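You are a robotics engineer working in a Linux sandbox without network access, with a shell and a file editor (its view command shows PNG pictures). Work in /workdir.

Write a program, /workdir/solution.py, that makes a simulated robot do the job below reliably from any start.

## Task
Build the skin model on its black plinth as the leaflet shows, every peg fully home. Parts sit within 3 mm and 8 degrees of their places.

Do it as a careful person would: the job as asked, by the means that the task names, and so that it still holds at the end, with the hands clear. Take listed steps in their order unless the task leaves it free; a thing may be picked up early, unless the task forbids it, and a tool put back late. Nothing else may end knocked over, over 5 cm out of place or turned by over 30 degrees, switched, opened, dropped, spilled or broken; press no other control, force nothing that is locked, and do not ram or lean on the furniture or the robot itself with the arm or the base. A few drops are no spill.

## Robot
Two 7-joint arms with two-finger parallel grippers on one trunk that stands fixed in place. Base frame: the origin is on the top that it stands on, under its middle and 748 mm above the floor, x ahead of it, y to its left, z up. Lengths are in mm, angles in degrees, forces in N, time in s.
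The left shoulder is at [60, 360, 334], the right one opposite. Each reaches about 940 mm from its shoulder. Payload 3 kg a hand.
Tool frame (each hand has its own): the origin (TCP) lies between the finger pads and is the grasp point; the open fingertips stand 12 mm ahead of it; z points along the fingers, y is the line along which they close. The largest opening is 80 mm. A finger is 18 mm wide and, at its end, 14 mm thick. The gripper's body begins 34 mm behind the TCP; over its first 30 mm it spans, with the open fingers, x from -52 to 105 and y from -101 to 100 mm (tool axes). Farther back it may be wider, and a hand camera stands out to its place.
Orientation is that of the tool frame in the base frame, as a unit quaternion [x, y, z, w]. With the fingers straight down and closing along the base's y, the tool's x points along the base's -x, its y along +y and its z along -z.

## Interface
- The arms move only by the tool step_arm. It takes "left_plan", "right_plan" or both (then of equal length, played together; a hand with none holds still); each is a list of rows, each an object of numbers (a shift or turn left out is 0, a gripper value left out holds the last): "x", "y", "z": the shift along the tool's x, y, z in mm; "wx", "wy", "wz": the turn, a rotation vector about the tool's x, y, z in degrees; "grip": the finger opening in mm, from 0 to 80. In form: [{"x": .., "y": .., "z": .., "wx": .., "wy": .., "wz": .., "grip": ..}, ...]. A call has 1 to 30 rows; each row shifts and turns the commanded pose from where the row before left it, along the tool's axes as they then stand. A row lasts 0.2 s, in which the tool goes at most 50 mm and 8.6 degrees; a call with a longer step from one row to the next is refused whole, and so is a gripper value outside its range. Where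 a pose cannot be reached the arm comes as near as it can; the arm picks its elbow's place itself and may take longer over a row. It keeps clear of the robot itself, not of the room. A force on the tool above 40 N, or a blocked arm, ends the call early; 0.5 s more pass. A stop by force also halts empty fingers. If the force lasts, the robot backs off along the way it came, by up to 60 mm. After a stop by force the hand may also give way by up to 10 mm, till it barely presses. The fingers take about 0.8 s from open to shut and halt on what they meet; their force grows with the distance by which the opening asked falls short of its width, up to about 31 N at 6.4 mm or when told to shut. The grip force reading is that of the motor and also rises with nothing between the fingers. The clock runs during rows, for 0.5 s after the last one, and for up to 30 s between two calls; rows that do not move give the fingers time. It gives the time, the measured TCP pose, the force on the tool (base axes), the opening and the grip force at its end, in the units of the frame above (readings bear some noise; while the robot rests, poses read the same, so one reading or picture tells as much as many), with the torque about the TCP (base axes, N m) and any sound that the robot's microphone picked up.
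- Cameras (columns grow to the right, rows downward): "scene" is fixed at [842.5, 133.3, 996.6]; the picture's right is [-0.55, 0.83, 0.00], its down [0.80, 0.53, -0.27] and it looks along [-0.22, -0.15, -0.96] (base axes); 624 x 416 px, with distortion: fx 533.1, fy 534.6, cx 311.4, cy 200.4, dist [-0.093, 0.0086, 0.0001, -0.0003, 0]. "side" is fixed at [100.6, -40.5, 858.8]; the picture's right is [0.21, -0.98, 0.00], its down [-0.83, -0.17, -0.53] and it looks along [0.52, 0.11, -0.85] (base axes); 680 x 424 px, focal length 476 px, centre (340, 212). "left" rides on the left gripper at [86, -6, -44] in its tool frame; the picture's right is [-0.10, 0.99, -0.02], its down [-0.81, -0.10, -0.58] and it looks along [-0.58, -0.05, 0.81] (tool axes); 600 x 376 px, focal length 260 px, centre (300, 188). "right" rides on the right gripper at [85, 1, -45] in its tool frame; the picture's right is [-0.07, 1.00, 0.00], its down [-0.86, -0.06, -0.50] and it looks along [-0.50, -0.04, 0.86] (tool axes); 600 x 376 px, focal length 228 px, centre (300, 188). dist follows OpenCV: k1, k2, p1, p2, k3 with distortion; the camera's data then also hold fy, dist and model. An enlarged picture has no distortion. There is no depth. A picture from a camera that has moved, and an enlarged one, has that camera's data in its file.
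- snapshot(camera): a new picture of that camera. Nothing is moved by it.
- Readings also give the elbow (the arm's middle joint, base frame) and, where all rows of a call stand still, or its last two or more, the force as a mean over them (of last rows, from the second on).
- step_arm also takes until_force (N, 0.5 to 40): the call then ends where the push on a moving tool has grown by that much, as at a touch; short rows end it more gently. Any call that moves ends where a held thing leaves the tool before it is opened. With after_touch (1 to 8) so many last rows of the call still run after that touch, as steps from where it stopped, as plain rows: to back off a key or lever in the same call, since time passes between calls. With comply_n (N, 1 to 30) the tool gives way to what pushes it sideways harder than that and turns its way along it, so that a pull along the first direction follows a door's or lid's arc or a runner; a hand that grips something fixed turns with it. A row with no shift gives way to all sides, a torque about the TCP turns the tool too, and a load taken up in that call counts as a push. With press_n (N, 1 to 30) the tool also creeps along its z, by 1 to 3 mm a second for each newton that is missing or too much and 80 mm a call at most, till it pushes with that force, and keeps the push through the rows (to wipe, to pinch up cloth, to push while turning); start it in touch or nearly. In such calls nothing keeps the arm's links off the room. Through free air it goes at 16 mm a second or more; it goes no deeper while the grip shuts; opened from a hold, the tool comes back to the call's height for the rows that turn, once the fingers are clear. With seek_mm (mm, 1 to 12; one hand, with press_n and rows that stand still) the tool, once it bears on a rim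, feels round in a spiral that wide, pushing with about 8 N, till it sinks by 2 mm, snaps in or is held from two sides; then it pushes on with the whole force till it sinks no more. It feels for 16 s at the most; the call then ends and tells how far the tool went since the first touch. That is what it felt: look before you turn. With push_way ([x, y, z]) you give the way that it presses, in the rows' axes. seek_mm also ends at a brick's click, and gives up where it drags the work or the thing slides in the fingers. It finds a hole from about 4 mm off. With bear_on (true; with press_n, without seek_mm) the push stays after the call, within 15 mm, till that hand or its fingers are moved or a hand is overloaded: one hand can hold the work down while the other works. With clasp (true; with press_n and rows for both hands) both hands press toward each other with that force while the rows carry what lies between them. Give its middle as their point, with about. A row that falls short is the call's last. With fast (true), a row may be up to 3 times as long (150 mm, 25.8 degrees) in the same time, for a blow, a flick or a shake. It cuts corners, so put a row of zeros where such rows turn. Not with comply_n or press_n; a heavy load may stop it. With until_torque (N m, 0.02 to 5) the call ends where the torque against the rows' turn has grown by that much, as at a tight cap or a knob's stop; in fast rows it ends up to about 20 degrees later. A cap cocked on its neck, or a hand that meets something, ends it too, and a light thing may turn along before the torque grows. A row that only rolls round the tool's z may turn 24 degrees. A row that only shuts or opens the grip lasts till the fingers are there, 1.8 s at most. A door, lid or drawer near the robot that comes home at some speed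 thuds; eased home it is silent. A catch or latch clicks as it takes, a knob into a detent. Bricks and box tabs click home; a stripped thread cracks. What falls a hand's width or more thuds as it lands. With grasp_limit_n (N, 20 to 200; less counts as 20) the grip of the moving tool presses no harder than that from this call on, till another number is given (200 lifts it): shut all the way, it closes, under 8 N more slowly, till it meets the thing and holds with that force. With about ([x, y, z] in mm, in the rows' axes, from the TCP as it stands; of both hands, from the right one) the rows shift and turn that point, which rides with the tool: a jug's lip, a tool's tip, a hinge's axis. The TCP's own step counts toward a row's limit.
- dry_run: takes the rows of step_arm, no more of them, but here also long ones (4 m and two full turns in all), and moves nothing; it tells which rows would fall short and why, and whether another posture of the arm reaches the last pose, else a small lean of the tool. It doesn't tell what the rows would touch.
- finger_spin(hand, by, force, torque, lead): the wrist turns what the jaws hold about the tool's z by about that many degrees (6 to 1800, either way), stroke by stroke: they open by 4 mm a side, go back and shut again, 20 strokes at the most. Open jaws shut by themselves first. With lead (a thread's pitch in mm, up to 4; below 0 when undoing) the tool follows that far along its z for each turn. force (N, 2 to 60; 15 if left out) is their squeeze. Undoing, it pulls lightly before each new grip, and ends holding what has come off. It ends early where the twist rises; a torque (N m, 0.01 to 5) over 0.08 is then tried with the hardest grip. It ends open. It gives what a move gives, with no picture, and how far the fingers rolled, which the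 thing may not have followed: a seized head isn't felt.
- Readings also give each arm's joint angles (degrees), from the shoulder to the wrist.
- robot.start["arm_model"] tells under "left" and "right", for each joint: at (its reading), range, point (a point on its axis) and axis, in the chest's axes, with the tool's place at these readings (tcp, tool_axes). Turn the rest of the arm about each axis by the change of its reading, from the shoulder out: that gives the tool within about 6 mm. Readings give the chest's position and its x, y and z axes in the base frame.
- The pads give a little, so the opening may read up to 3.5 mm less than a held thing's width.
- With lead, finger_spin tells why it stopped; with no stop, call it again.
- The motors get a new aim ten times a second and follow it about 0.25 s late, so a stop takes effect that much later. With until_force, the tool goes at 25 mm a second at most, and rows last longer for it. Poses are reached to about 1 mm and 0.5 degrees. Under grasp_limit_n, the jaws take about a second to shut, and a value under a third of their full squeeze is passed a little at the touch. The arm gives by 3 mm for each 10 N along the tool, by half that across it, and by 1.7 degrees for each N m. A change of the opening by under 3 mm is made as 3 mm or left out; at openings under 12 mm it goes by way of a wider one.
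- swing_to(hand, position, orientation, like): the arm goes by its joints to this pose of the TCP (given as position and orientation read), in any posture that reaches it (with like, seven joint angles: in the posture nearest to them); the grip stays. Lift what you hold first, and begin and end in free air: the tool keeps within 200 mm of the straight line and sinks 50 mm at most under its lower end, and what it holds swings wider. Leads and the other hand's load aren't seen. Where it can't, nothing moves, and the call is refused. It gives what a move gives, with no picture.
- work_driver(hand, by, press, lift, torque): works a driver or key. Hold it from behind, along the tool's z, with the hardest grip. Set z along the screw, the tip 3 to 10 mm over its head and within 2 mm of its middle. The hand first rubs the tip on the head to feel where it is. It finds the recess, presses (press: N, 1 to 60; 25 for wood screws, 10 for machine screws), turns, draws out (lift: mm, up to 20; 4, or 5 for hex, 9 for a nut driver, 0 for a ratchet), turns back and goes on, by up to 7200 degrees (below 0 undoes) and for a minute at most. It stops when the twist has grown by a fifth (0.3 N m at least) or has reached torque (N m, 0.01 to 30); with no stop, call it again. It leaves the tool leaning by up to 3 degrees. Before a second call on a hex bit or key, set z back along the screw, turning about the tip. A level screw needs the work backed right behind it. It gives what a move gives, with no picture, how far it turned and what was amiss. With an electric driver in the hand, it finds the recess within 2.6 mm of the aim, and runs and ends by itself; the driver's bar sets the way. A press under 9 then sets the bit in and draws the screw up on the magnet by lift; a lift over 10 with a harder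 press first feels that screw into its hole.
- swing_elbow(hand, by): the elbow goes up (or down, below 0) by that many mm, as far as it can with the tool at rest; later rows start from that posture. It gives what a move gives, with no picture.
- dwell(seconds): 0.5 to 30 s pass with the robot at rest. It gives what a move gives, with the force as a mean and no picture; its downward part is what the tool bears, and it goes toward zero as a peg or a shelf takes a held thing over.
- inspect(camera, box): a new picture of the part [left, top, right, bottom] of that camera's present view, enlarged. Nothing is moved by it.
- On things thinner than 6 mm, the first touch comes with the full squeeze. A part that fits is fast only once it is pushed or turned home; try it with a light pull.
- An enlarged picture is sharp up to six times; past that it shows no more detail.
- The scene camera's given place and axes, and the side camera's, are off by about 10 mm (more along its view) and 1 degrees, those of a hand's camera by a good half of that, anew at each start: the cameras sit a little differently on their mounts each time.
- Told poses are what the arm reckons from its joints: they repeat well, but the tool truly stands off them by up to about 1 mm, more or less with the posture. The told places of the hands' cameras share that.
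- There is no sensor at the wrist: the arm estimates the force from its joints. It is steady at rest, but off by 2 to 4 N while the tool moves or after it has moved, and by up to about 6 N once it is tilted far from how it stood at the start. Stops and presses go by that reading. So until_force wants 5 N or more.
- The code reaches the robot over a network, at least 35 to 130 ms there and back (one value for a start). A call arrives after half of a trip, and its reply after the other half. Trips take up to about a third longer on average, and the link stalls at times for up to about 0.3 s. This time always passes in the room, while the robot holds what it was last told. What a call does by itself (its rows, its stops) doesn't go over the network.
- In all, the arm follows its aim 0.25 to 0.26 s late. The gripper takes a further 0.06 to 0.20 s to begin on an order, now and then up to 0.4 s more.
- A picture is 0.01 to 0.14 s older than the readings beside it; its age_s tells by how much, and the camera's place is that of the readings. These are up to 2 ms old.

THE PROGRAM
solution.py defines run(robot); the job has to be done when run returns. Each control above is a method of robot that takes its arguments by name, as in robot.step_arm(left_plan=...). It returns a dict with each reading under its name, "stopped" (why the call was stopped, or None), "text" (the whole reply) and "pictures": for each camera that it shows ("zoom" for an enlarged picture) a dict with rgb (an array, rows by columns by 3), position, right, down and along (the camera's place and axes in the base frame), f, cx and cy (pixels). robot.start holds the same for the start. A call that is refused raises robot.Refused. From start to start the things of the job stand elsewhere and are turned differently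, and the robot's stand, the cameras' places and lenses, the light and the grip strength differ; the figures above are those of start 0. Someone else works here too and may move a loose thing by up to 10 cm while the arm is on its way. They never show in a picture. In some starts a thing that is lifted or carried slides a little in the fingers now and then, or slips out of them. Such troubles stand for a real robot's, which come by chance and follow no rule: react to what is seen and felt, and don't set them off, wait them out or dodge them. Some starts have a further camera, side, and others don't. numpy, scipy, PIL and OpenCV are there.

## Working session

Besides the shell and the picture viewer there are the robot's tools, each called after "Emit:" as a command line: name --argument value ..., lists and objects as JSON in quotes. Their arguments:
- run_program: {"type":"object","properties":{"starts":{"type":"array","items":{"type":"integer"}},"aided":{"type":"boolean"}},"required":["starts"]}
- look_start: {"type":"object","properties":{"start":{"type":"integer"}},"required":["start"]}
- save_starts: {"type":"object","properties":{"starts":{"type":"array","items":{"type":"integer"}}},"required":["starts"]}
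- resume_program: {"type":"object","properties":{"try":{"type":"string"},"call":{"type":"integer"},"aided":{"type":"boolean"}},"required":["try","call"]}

Start 0 reads:
time: 0.0
left_position: [550.3, 378.6, 318.0]
left_orientation: [0.0, 1.0, 0.0, 0.0]
left_ft_force: [0.0, 0.0, 0.0]
left_torque: [0.0, 0.0, 0.0]
left_finger_gap: 79.9
left_finger_force: 0.0
left_joint angles: [-0.6, -8.7, -1.5, 130.8, -0.3, 57.9, -2.0]
left_elbow: [93.1, 363.0, 659.2]
right_position: [643.9, -80.6, 307.3]
right_orientation: [0.0, 1.0, 0.0, 0.0]
right_ft_force: [0.0, 0.0, 0.0]
right_torque: [0.0, 0.0, 0.0]
right_finger_gap: 79.9
right_finger_force: 0.0
right_joint angles: [22.4, 18.4, 3.6, 97.5, -1.3, 64.2, 26.4]
right_elbow: [221.9, -287.1, 608.1]
chest position: [0.2, -0.1, 334.0]
chest axes: [[1.0, 0.0, 0.0], [0.0, 1.0, 0.0], [0.0, 0.0, 1.0]]
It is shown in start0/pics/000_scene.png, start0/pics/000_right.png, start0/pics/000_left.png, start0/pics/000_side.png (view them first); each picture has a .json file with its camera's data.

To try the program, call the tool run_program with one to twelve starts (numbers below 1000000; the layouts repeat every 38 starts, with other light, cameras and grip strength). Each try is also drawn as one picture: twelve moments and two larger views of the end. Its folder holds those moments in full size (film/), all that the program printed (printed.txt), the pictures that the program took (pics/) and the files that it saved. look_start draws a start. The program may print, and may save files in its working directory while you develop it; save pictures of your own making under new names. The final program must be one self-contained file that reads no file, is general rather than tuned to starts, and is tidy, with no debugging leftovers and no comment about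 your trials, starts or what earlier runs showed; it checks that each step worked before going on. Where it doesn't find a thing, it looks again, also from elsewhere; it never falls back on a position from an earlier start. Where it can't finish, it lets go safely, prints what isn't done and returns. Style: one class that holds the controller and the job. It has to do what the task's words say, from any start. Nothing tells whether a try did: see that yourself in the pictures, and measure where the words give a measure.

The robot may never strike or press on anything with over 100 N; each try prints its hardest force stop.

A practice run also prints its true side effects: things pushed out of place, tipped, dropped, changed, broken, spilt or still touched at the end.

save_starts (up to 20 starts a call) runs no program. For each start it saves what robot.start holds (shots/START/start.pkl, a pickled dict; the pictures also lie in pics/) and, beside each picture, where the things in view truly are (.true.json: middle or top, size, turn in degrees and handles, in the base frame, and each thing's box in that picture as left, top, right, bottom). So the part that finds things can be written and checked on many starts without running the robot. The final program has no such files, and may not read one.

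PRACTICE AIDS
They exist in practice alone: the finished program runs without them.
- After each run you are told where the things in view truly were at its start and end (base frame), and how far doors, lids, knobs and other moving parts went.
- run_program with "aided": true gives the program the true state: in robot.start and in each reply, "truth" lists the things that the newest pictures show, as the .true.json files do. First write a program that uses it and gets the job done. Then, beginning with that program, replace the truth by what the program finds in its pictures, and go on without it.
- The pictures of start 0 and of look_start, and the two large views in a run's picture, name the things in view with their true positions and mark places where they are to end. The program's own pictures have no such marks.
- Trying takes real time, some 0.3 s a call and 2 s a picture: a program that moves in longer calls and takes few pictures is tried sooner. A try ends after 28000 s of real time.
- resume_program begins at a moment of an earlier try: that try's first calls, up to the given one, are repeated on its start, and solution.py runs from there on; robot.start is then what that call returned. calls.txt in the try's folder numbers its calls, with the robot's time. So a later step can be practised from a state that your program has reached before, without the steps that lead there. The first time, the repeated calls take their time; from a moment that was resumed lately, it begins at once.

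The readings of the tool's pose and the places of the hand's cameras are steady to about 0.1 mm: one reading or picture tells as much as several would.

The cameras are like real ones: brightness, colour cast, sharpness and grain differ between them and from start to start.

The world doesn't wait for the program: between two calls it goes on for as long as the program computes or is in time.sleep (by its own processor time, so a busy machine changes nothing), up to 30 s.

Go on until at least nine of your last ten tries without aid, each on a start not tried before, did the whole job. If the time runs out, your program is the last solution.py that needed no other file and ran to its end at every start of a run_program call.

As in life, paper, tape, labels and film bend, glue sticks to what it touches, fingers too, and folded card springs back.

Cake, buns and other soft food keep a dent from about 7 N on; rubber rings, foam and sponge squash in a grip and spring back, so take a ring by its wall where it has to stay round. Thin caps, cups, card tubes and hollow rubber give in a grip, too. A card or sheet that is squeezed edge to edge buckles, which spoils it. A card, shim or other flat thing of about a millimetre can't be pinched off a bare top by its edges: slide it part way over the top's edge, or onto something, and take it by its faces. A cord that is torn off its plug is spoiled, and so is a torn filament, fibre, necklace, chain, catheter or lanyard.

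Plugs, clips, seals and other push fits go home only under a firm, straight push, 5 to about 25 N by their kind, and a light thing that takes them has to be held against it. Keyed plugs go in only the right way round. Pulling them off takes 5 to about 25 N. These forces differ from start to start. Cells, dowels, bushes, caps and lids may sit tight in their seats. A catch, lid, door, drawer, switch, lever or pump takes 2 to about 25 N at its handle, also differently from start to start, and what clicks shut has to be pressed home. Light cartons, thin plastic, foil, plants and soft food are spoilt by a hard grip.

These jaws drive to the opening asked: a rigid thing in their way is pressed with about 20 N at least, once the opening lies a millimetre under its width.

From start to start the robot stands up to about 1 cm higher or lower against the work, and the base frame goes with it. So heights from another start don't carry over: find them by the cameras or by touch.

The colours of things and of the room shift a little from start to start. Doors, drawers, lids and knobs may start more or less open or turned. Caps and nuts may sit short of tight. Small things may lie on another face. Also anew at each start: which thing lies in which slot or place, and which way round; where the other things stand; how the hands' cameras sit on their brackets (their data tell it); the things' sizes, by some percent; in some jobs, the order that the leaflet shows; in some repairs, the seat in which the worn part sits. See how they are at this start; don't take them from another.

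```bash
cd /workdir && ls -laR . | head -60 && for f in start0/pics/*.json; do echo $f; cat $f; echo; done; nproc; free -g; python3 -c "import cv2, numpy, scipy; print(cv2.__version__, numpy.__version__, scipy.__version__)"
```

```text
.:
total 16
drwxr-xr-x  4 agent agent 4096 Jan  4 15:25 .
drwxr-xr-x 22 root  root  4096 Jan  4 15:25 ..
drwxr-xr-x  2 agent agent 4096 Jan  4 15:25 pics
drwxr-xr-x  3 agent agent 4096 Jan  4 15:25 start0

./pics:
total 8
drwxr-xr-x 2 agent agent 4096 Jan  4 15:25 .
drwxr-xr-x 4 agent agent 4096 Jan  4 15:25 ..

./start0:
total 12
drwxr-xr-x 3 agent agent 4096 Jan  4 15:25 .
drwxr-xr-x 4 agent agent 4096 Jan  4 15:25 ..
drwxr-xr-x 2 agent agent 4096 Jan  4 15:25 pics

./start0/pics:
total 1396
drwxr-xr-x 2 agent agent   4096 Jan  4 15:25 .
drwxr-xr-x 3 agent agent   4096 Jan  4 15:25 ..
-rw-r--r-- 1 agent agent    194 Jan  1  1970 000_left.json
-rw-r--r-- 1 agent agent 300728 Jan  1  1970 000_left.png
-rw-r--r-- 1 agent agent    197 Jan  1  1970 000_right.json
-rw-r--r-- 1 agent agent 271980 Jan  1  1970 000_right.png
-rw-r--r-- 1 agent agent    273 Jan  1  1970 000_scene.json
-rw-r--r-- 1 agent agent 414819 Jan  1  1970 000_scene.png
-rw-r--r-- 1 agent agent    194 Jan  1  1970 000_side.json
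-rw-r--r-- 1 agent agent 406370 Jan  1  1970 000_side.png
start0/pics/000_left.json
{"position": [463.4, 372.6, 362.3], "right": [0.1041, 0.9944, 0.018], "down": [0.8073, -0.095, 0.5824], "along": [0.5808, -0.0461, -0.8127], "f": 260.3, "cx": 300.0, "cy": 188.0, "age_s": 0.026}
start0/pics/000_right.json
{"position": [558.9, -79.9, 351.0], "right": [0.0708, 0.9975, -0.0057], "down": [0.8613, -0.0582, 0.5048], "along": [0.5031, -0.0407, -0.8633], "f": 228.2, "cx": 300.0, "cy": 188.0, "age_s": 0.037}
start0/pics/000_scene.json
{"position": [842.5, 133.3, 996.6], "right": [-0.5524, 0.8336, 0.0], "down": [0.8031, 0.5321, -0.2682], "along": [-0.2235, -0.1481, -0.9634], "f": 533.1, "cx": 311.4, "cy": 200.4, "fy": 534.6, "dist": [-0.093, 0.0086, 0.0001, -0.0003, 0], "model": "radial", "age_s": 0.087}
start0/pics/000_side.json
{"position": [100.6, -40.5, 858.8], "right": [0.2056, -0.9786, 0.0], "down": [-0.8297, -0.1743, -0.5302], "along": [0.5189, 0.109, -0.8478], "f": 476.4, "cx": 340.0, "cy": 212.0, "age_s": 0.073}
2
               total        used        free      shared  buff/cache   available
Mem:               3           0           3           0           0           3
Swap:              0           0           0
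4.12.0 2.3.5 1.16.1
```

View /workdir/start0/pics/000_scene.png

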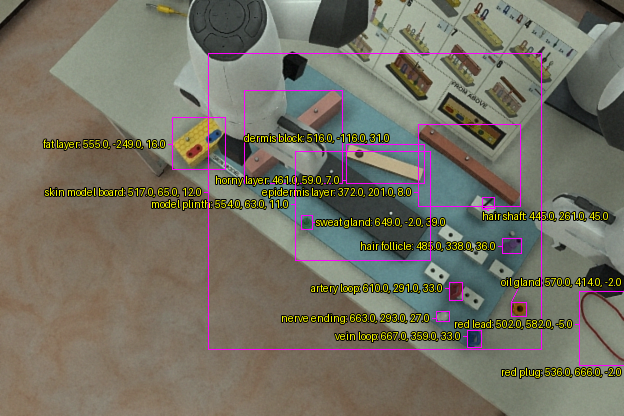

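View /workdir/start0/pics/000_right.png

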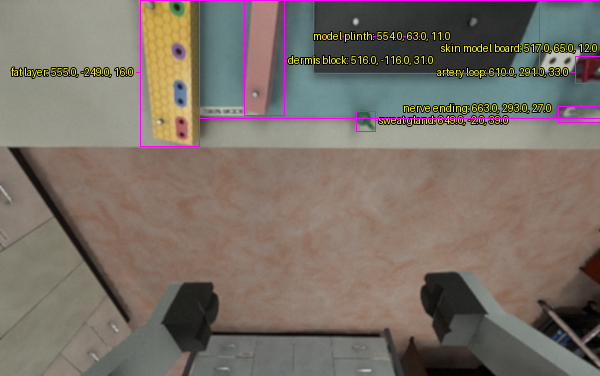

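View /workdir/start0/pics/000_left.png

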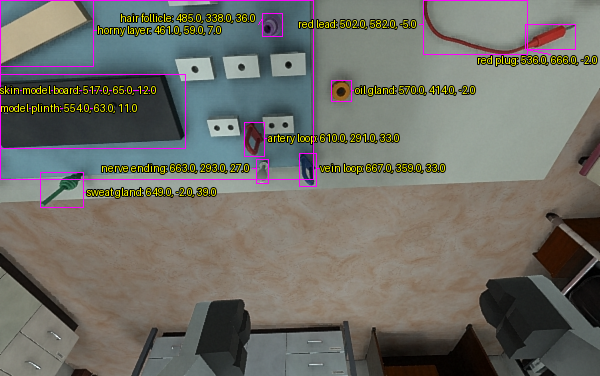

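View /workdir/start0/pics/000_side.png

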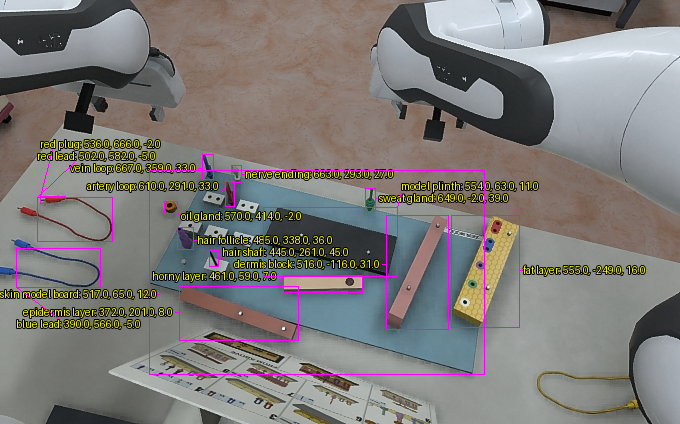

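Emit:
save_starts --starts '[0,1,2,3,4,5,6,7,8,9,10,11,12,13,14,15,16,17,18,19]'

```text
shots/0: start.pkl, pics/000_scene.true.json, pics/000_right.true.json, pics/000_left.true.json, pics/000_side.true.json
shots/1: start.pkl, pics/000_scene.true.json, pics/000_right.true.json, pics/000_left.true.json, pics/000_side.true.json
shots/2: start.pkl, pics/000_scene.true.json, pics/000_right.true.json, pics/000_left.true.json, pics/000_side.true.json
shots/3: start.pkl, pics/000_scene.true.json, pics/000_right.true.json, pics/000_left.true.json, pics/000_side.true.json
shots/4: start.pkl, pics/000_scene.true.json, pics/000_right.true.json, pics/000_left.true.json, pics/000_side.true.json
shots/5: start.pkl, pics/000_scene.true.json, pics/000_right.true.json, pics/000_left.true.json, pics/000_side.true.json
shots/6: start.pkl, pics/000_scene.true.json, pics/000_right.true.json, pics/000_left.true.json, pics/000_side.true.json
shots/7: start.pkl, pics/000_scene.true.json, pics/000_right.true.json, pics/000_left.true.json, pics/000_side.true.json
shots/8: start.pkl, pics/000_scene.true.json, pics/000_right.true.json, pics/000_left.true.json, pics/000_side.true.json
shots/9: start.pkl, pics/000_scene.true.json, pics/000_right.true.json, pics/000_left.true.json, pics/000_side.true.json
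shots/10: start.pkl, pics/000_scene.true.json, pics/000_right.true.json, pics/000_left.true.json, pics/000_side.true.json
shots/11: start.pkl, pics/000_scene.true.json, pics/000_right.true.json, pics/000_left.true.json, pics/000_side.true.json
shots/12: start.pkl, pics/000_scene.true.json, pics/000_right.true.json, pics/000_left.true.json, pics/000_side.true.json
shots/13: start.pkl, pics/000_scene.true.json, pics/000_right.true.json, pics/000_left.true.json, pics/000_side.true.json
shots/14: start.pkl, pics/000_scene.true.json, pics/000_right.true.json, pics/000_left.true.json, pics/000_side.true.json
shots/15: start.pkl, pics/000_scene.true.json, pics/000_right.true.json, pics/000_left.true.json, pics/000_side.true.json
shots/16: start.pkl, pics/000_scene.true.json, pics/000_right.true.json, pics/000_left.true.json, pics/000_side.true.json
shots/17: start.pkl, pics/000_scene.true.json, pics/000_right.true.json, pics/000_left.true.json, pics/000_side.true.json
shots/18: start.pkl, pics/000_scene.true.json, pics/000_right.true.json, pics/000_left.true.json, pics/000_side.true.json
shots/19: start.pkl, pics/000_scene.true.json, pics/000_right.true.json, pics/000_left.true.json, pics/000_side.true.json
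```

```bash
cd /workdir && ls -R shots | head -40; cat shots/0/pics/*scene.true.json
```

```text
shots:
0
1
10
11
12
13
14
15
16
17
18
19
2
3
4
5
6
7
8
9

shots/0:
pics
start.pkl

shots/0/pics:
000_left.json
000_left.png
000_left.true.json
000_right.json
000_right.png
000_right.true.json
000_scene.json
000_scene.png
000_scene.true.json
000_side.json
000_side.png
000_side.true.json

{"time_s": 0.0, "things": [{"name": "fat layer", "centre": [555.0, -249.0, 16.0], "size": [228.0, 55.0, 34.0], "yaw": 163.0, "tilt": 0, "foot_top_z": [-1.0, 33.0], "box": [172, 117, 225, 169]}, {"name": "dermis block", "centre": [516.0, -116.0, 31.0], "size": [228.0, 27.0, 65.0], "yaw": -16.0, "tilt": 0, "foot_top_z": [-1.0, 64.0], "box": [244, 90, 342, 183]}, {"name": "epidermis layer", "centre": [372.0, 201.0, 8.0], "size": [228.0, 27.0, 23.0], "yaw": 82.0, "tilt": 15, "foot_top_z": [-8.0, 24.0], "box": [418, 124, 520, 206]}, {"name": "horny layer", "centre": [461.0, 59.0, 7.0], "size": [152.0, 27.0, 16.0], "yaw": -77.0, "tilt": 0, "foot_top_z": [-1.0, 15.0], "box": [346, 144, 424, 183]}, {"name": "artery loop", "centre": [610.0, 291.0, 33.0], "size": [30.0, 11.0, 67.0], "yaw": 23.0, "tilt": 0, "foot_top_z": [-1.0, 66.0], "box": [449, 282, 462, 300]}, {"name": "vein loop", "centre": [667.0, 359.0, 33.0], "size": [30.0, 11.0, 67.0], "yaw": -149.0, "tilt": 0, "foot_top_z": [-1.0, 66.0], "box": [467, 330, 481, 347]}, {"name": "sweat gland", "centre": [649.0, -2.0, 39.0], "size": [20.0, 20.0, 80.0], "yaw": -53.0, "tilt": 0, "foot_top_z": [-1.0, 79.0], "box": [301, 215, 312, 229]}, {"name": "nerve ending", "centre": [663.0, 293.0, 27.0], "size": [16.0, 16.0, 56.0], "yaw": 84.0, "tilt": 0, "foot_top_z": [-1.0, 55.0], "box": [436, 311, 449, 321]}, {"name": "hair follicle", "centre": [485.0, 338.0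, 36.0], "size": [22.0, 22.0, 74.0], "yaw": -25.0, "tilt": 0, "foot_top_z": [-1.0, 73.0], "box": [502, 238, 521, 253]}, {"name": "oil gland", "centre": [570.0, 414.0, -2.0], "size": [24.0, 24.0, 13.0], "yaw": -119.0, "tilt": 0, "foot_top_z": [-8.0, 5.0], "box": [511, 302, 526, 316]}, {"name": "hair shaft", "centre": [445.0, 261.0, 45.0], "size": [5.0, 5.0, 90.0], "yaw": 86.0, "tilt": 0, "foot_top_z": [0.0, 90.0], "box": [482, 197, 494, 208]}, {"name": "model plinth", "centre": [554.0, 63.0, 11.0], "size": [256.0, 85.0, 25.0], "yaw": 86.0, "tilt": 0, "foot_top_z": [-1.0, 24.0], "box": [295, 151, 430, 260]}, {"name": "skin model board", "centre": [517.0, 65.0, 12.0], "size": [627.0, 285.0, 42.0], "yaw": 86.0, "tilt": 0, "foot_top_z": [-8.0, 33.0], "box": [208, 53, 541, 349]}, {"name": "red lead", "centre": [502.0, 582.0, -5.0], "corners": [[494.0, 678.0, -2.0], [468.0, 522.0, -6.0], [502.0, 518.0, -6.0], [544.0, 644.0, -2.0]], "top_z": -2.0, "box": [579, 291, 643, 365]}, {"name": "blue lead", "centre": [390.0, 566.0, -5.0], "corners": [[420.0, 648.0, -2.0], [365.0, 650.0, -2.0], [371.0, 499.0, -6.0], [403.0, 497.0, -6.0]], "top_z": -2.0}, {"name": "red plug", "centre": [536.0, 666.0, -2.0], "size": [14.0, 14.0, 52.0], "yaw": 16.0, "tilt": 90, "foot_top_z": [-9.0, 6.0], "box": [631, 360, 641, 368]}]}
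```

```bash
cd /workdir && python3 -c "
import pickle, pprint
d=pickle.load(open('shots/0/start.pkl','rb'))
for k,v in d.items():
    if k=='pictures':
        for c,p in v.items(): print(c,{a:(b if a!='rgb' else (b.shape,b.dtype)) for a,b in p.items()})
    else: print(k); pprint.pprint(v,width=200,compact=True)
"
cat > solution.py <<'E'
import numpy as np
from PIL import Image
def run(robot):
    for i,(cam,box) in enumerate([('scene',[320,0,590,180]),('scene',[330,0,450,80]),('scene',[400,0,520,80]),('scene',[470,10,590,90]),('scene',[360,40,480,120]),('scene',[430,70,550,150]),('side',[100,320,440,424]),('side',[150,140,300,280]),('side',[370,200,530,340])]):
        r=robot.inspect(camera=cam,box=box)
        p=r['pictures']['zoom']
        print({a:(b if a!='rgb' else b.shape) for a,b in p.items()})
        if i==0: print(r['text']); print(r.keys())
E
```

```text
stopped
None
text
('time: 0.0\n'
 'left_position: [550.3, 378.6, 318.0]\n'
 'left_orientation: [0.0, 1.0, 0.0, 0.0]\n'
 'left_ft_force: [0.0, 0.0, 0.0]\n'
 'left_torque: [0.0, 0.0, 0.0]\n'
 'left_finger_gap: 79.9\n'
 'left_finger_force: 0.0\n'
 'left_joint angles: [-0.6, -8.7, -1.5, 130.8, -0.3, 57.9, -2.0]\n'
 'left_elbow: [93.1, 363.0, 659.2]\n'
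 'right_position: [643.9, -80.6, 307.3]\n'
 'right_orientation: [0.0, 1.0, 0.0, 0.0]\n'
 'right_ft_force: [0.0, 0.0, 0.0]\n'
 'right_torque: [0.0, 0.0, 0.0]\n'
 'right_finger_gap: 79.9\n'
 'right_finger_force: 0.0\n'
 'right_joint angles: [22.4, 18.4, 3.6, 97.5, -1.3, 64.2, 26.4]\n'
 'right_elbow: [221.9, -287.1, 608.1]\n'
 'chest position: [0.2, -0.1, 334.0]\n'
 'chest axes: [[1.0, 0.0, 0.0], [0.0, 1.0, 0.0], [0.0, 0.0, 1.0]]')
time
0.0
left_position
[550.3, 378.6, 318.0]
left_orientation
[0.0, 1.0, 0.0, 0.0]
left_ft_force
[0.0, 0.0, 0.0]
left_torque
[0.0, 0.0, 0.0]
left_finger_gap
79.9
left_finger_force
0.0
left_joint angles
[-0.6, -8.7, -1.5, 130.8, -0.3, 57.9, -2.0]
left_elbow
[93.1, 363.0, 659.2]
right_position
[643.9, -80.6, 307.3]
right_orientation
[0.0, 1.0, 0.0, 0.0]
right_ft_force
[0.0, 0.0, 0.0]
right_torque
[0.0, 0.0, 0.0]
right_finger_gap
79.9
right_finger_force
0.0
right_joint angles
[22.4, 18.4, 3.6, 97.5, -1.3, 64.2, 26.4]
right_elbow
[221.9, -287.1, 608.1]
chest position
[0.2, -0.1, 334.0]
chest axes
[[1.0, 0.0, 0.0], [0.0, 1.0, 0.0], [0.0, 0.0, 1.0]]
scene {'position': array([842.5, 133.3, 996.6]), 'right': array([-0.5524,  0.8336,  0.    ]), 'down': array([ 0.8031,  0.5321, -0.2682]), 'along': array([-0.2235, -0.1481, -0.9634]), 'f': 533.1, 'cx': 311.4, 'cy': 200.4, 'fy': 534.6, 'dist': array([-0.093 ,  0.0086,  0.0001, -0.0003,  0.    ]), 'model': 'radial', 'age_s': 0.087, 'rgb': ((416, 624, 3), dtype('uint8'))}
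right {'position': array([558.9, -79.9, 351. ]), 'right': array([ 0.0708,  0.9975, -0.0057]), 'down': array([ 0.8613, -0.0582,  0.5048]), 'along': array([ 0.5031, -0.0407, -0.8633]), 'f': 228.2, 'cx': 300.0, 'cy': 188.0, 'age_s': 0.037, 'rgb': ((376, 600, 3), dtype('uint8'))}
left {'position': array([463.4, 372.6, 362.3]), 'right': array([0.1041, 0.9944, 0.018 ]), 'down': array([ 0.8073, -0.095 ,  0.5824]), 'along': array([ 0.5808, -0.0461, -0.8127]), 'f': 260.3, 'cx': 300.0, 'cy': 188.0, 'age_s': 0.026, 'rgb': ((376, 600, 3), dtype('uint8'))}
side {'position': array([100.6, -40.5, 858.8]), 'right': array([ 0.2056, -0.9786,  0.    ]), 'down': array([-0.8297, -0.1743, -0.5302]), 'along': array([ 0.5189,  0.109 , -0.8478]), 'f': 476.4, 'cx': 340.0, 'cy': 212.0, 'age_s': 0.073, 'rgb': ((424, 680, 3), dtype('uint8'))}
arm_model
{'left': {'at': [-0.65, -8.74, -1.49, 130.81, -0.28, 57.94, -1.97],
          'axis': [[0.0, 0.0, -1.0], [-0.0113, 0.9999, 0.0], [0.1519, 0.0017, -0.9884], [-0.037, 0.9993, -0.0039], [-0.8468, -0.0293, 0.5311], [-0.0344, 0.9994, 0.0002], [0.0003, -0.0002, 1.0]],
          'point': [[60.0, 360.0, 0.0], [60.0, 360.0, 0.0], [12.0, 359.5, 312.4], [93.5, 362.5, 324.9], [462.4, 375.7, 190.9], [462.4, 375.7, 190.9], [550.4, 378.7, 83.8]],
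          'range': [[-164.0, 164.0], [-99.0, 99.0], [-164.0, 164.0], [6.0, 174.0], [-164.0, 164.0], [-33.0, 179.0], [-209.0, 119.0]],
          'slides': [False, False, False, False, False, False, False],
          'tcp': [550.3, 378.7, -16.2],
          'tool_axes': [[-1.0, 0.0, 0.0003], [0.0, 1.0, 0.0002], [-0.0003, 0.0002, -1.0]]},
 'right': {'at': [22.38, 18.38, 3.62, 97.53, -1.25, 64.16, 26.39],
           'axis': [[0.0, 0.0, 1.0], [-0.3808, 0.9247, 0.0], [0.2916, 0.1201, 0.949], [-0.4354, 0.9, 0.0199], [0.8061, 0.3996, -0.4364], [-0.444, 0.896, 0.0002], [-0.0006, -0.0001, -1.0]],
           'point': [[60.0, -360.0, 0.0], [60.0, -360.0, 0.0], [152.1, -322.1, 299.9], [222.4, -287.5, 273.9], [565.0, -119.7, 180.6], [565.0, -119.7, 180.6], [643.8, -80.6, 73.5]],
           'range': [[-164.0, 164.0], [-99.0, 99.0], [-164.0, 164.0], [6.0, 174.0], [-164.0, 164.0], [-33.0, 179.0], [-209.0, 119.0]],
           'slides': [False, False, False, False, False, False, False],
           'tcp': [643.8, -80.6, -26.5],
           'tool_axes': [[-1.0, 0.0005, 0.0006], [0.0005, 1.0, -0.0001], [-0.0006, -0.0001, -1.0]]}}
```

Emit:
run_program --starts '[0]' --aided true

```text
start 0: the program ran to its end; ended at 1 s after 9 calls; force stops 0; side effects: none; picture: runs/002_start0/film.png
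truly, at the start (base frame, mm): fat layer middle [555.0, -249.0, 16.0], turned 163.0 degrees; dermis block middle [516.0, -116.0, 31.0], turned -16.0 degrees; epidermis layer middle [372.0, 201.0, 8.0], turned 82.0 degrees; horny layer middle [461.0, 59.0, 7.0], turned -77.0 degrees; artery loop middle [610.0, 291.0, 33.0], turned 23.0 degrees; vein loop middle [667.0, 359.0, 33.0], turned -149.0 degrees; sweat gland middle [649.0, -2.0, 39.0], turned -53.0 degrees; nerve ending middle [663.0, 293.0, 27.0], turned 84.0 degrees; hair follicle middle [485.0, 338.0, 36.0], turned -25.0 degrees; oil gland middle [570.0, 414.0, -2.0], turned -119.0 degrees; hair shaft middle [445.0, 261.0, 45.0], turned 86.0 degrees; model plinth middle [554.0, 63.0, 11.0], turned 86.0 degrees; skin model board middle [517.0, 65.0, 12.0], turned 86.0 degrees; red lead middle [502.0, 582.0, -5.0]; blue lead middle [390.0, 566.0, -5.0]; red plug middle [536.0, 666.0, -2.0], turned 16.0 degrees
truly, at the end (base frame, mm): fat layer middle [555.0, -249.0, 16.0], turned 163.0 degrees; dermis block middle [516.0, -116.0, 31.0], turned -16.0 degrees; epidermis layer middle [372.0, 201.0, 8.0], turned 82.0 degrees; horny layer middle [461.0, 59.0, 7.0], turned -77.0 degrees; artery loop middle [610.0, 291.0, 33.0], turned 23.0 degrees; vein loop middle [667.0, 359.0, 33.0], turned -149.0 degrees; sweat gland middle [649.0, -2.0, 39.0], turned -53.0 degrees; nerve ending middle [663.0, 293.0, 27.0], turned 84.0 degrees; hair follicle middle [485.0, 338.0, 36.0], turned -25.0 degrees; oil gland middle [570.0, 414.0, -2.0], turned -119.0 degrees; hair shaft middle [445.0, 261.0, 45.0], turned 86.0 degrees; model plinth middle [554.0, 63.0, 11.0], turned 86.0 degrees; skin model board middle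 [517.0, 65.0, 12.0], turned 86.0 degrees; red lead middle [502.0, 582.0, -5.0]; blue lead middle [390.0, 566.0, -5.0]; red plug middle [536.0, 666.0, -2.0], turned 16.0 degrees
{'position': array([842.5, 133.3, 996.6]), 'right': array([-0.5524,  0.8336,  0.    ]), 'down': array([ 0.8031,  0.5321, -0.2682]), 'along': array([-0.2235, -0.1481, -0.9634]), 'f': 1174.1, 'cx': -17.5, 'cy': 458.6, 'age_s': 0.11, 'rgb': (414, 624, 3)}
2.20 times; it has an f, cx and cy of its own
dict_keys(['stopped', 'text', '2.20 times; it has an f, cx and cy of its own', 'truth', 'pictures'])
{'position': array([842.5, 133.3, 996.6]), 'right': array([-0.5524,  0.8336,  0.    ]), 'down': array([ 0.8031,  0.5321, -0.2682]), 'along': array([-0.2235, -0.1481, -0.9634]), 'f': 2648.6, 'cx': -85.8, 'cy': 1013.2, 'age_s': 0.097, 'rgb': (414, 624, 3)}
{'position': array([842.5, 133.3, 996.6]), 'right': array([-0.5524,  0.8336,  0.    ]), 'down': array([ 0.8031,  0.5321, -0.2682]), 'along': array([-0.2235, -0.1481, -0.9634]), 'f': 2604.5, 'cx': -430.9, 'cy': 1004.9, 'age_s': 0.084, 'rgb': (414, 624, 3)}
{'position': array([842.5, 133.3, 996.6]), 'right': array([-0.5524,  0.8336,  0.    ]), 'down': array([ 0.8031,  0.5321, -0.2682]), 'along': array([-0.2235, -0.1481, -0.9634]), 'f': 2561.9, 'cx': -770.8, 'cy': 949.5, 'age_s': 0.071, 'rgb': (414, 624, 3)}
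{'position': array([842.5, 133.3, 996.6]), 'right': array([-0.5524,  0.8336,  0.    ]), 'down': array([ 0.8031,  0.5321, -0.2682]), 'along': array([-0.2235, -0.1481, -0.9634]), 'f': 2674.0, 'cx': -241.3, 'cy': 817.1, 'age_s': 0.058, 'rgb': (414, 624, 3)}
{'position': array([842.5, 133.3, 996.6]), 'right': array([-0.5524,  0.8336,  0.    ]), 'down': array([ 0.8031,  0.5321, -0.2682]), 'along': array([-0.2235, -0.1481, -0.9634]), 'f': 2650.9, 'cx': -593.5, 'cy': 664.3, 'age_s': 0.112, 'rgb': (414, 624, 3)}
{'position': array([100.6, -40.5, 858.8]), 'right': array([ 0.2056, -0.9786,  0.    ]), 'down': array([-0.8297, -0.1743, -0.5302]), 'along': array([ 0.5189,  0.109 , -0.8478]), 'f': 952.8, 'cx': 480.0, 'cy': 0.0, 'age_s': 0.084, 'rgb': (424, 680, 3)}
{'position': array([100.6, -40.5, 858.8]), 'right': array([ 0.2056, -0.9786,  0.    ]), 'down': array([-0.8297, -0.1743, -0.5302]), 'along': array([ 0.5189,  0.109 , -0.8478]), 'f': 1442.8, 'cx': 688.3, 'cy': 218.1, 'age_s': 0.071, 'rgb': (424, 680, 3)}
{'position': array([100.6, -40.5, 858.8]), 'right': array([ 0.2056, -0.9786,  0.    ]), 'down': array([-0.8297, -0.1743, -0.5302]), 'along': array([ 0.5189,  0.109 , -0.8478]), 'f': 1442.8, 'cx': 6.9, 'cy': 36.3, 'age_s': 0.058, 'rgb': (424, 680, 3)}
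```

```bash
cd /workdir && ls -R runs/002_start0; cat runs/002_start0/calls.txt; cat > mont.py <<'E'
import sys
from PIL import Image
def mont(files,out,cols=2,scale=1.0):
    ims=[Image.open(f).convert('RGB') for f in files]
    ims=[i.resize((int(i.width*scale),int(i.height*scale)),Image.LANCZOS) for i in ims]
    w=max(i.width for i in ims);h=max(i.height for i in ims)
    rows=(len(ims)+cols-1)//cols
    M=Image.new('RGB',(w*cols,h*rows))
    for k,i in enumerate(ims): M.paste(i,((k%cols)*w,(k//cols)*h))
    M.save(out)
if __name__=='__main__':
    mont(sys.argv[4:],sys.argv[1],int(sys.argv[2]),float(sys.argv[3]))
E
mkdir -p v; python3 mont.py v/a.png 2 1.3 $(ls runs/002_start0/pics/*zoom*.png | head -6)
```

```text
runs/002_start0:
calls.txt
film
film.png
pics
printed.txt
solution.py

runs/002_start0/film:
00_0s.png
01_0s.png
02_0s.png
03_0s.png
04_0s.png
05_0s.png
06_1s.png
07_1s.png
08_1s.png
09_1s.png
10_1s.png
11_1s.png

runs/002_start0/pics:
000_left.json
000_left.png
000_right.json
000_right.png
000_scene.json
000_scene.png
000_side.json
000_side.png
001_zoom.json
001_zoom.png
002_zoom.json
002_zoom.png
003_zoom.json
003_zoom.png
004_zoom.json
004_zoom.png
005_zoom.json
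005_zoom.png
006_zoom.json
006_zoom.png
007_zoom.json
007_zoom.png
008_zoom.json
008_zoom.png
009_zoom.json
009_zoom.png
1 0.1 s inspect
2 0.2 s inspect
3 0.3 s inspect
4 0.5 s inspect
5 0.6 s inspect
6 0.7 s inspect
7 0.8 s inspect
8 0.9 s inspect
9 1.1 s inspect
```

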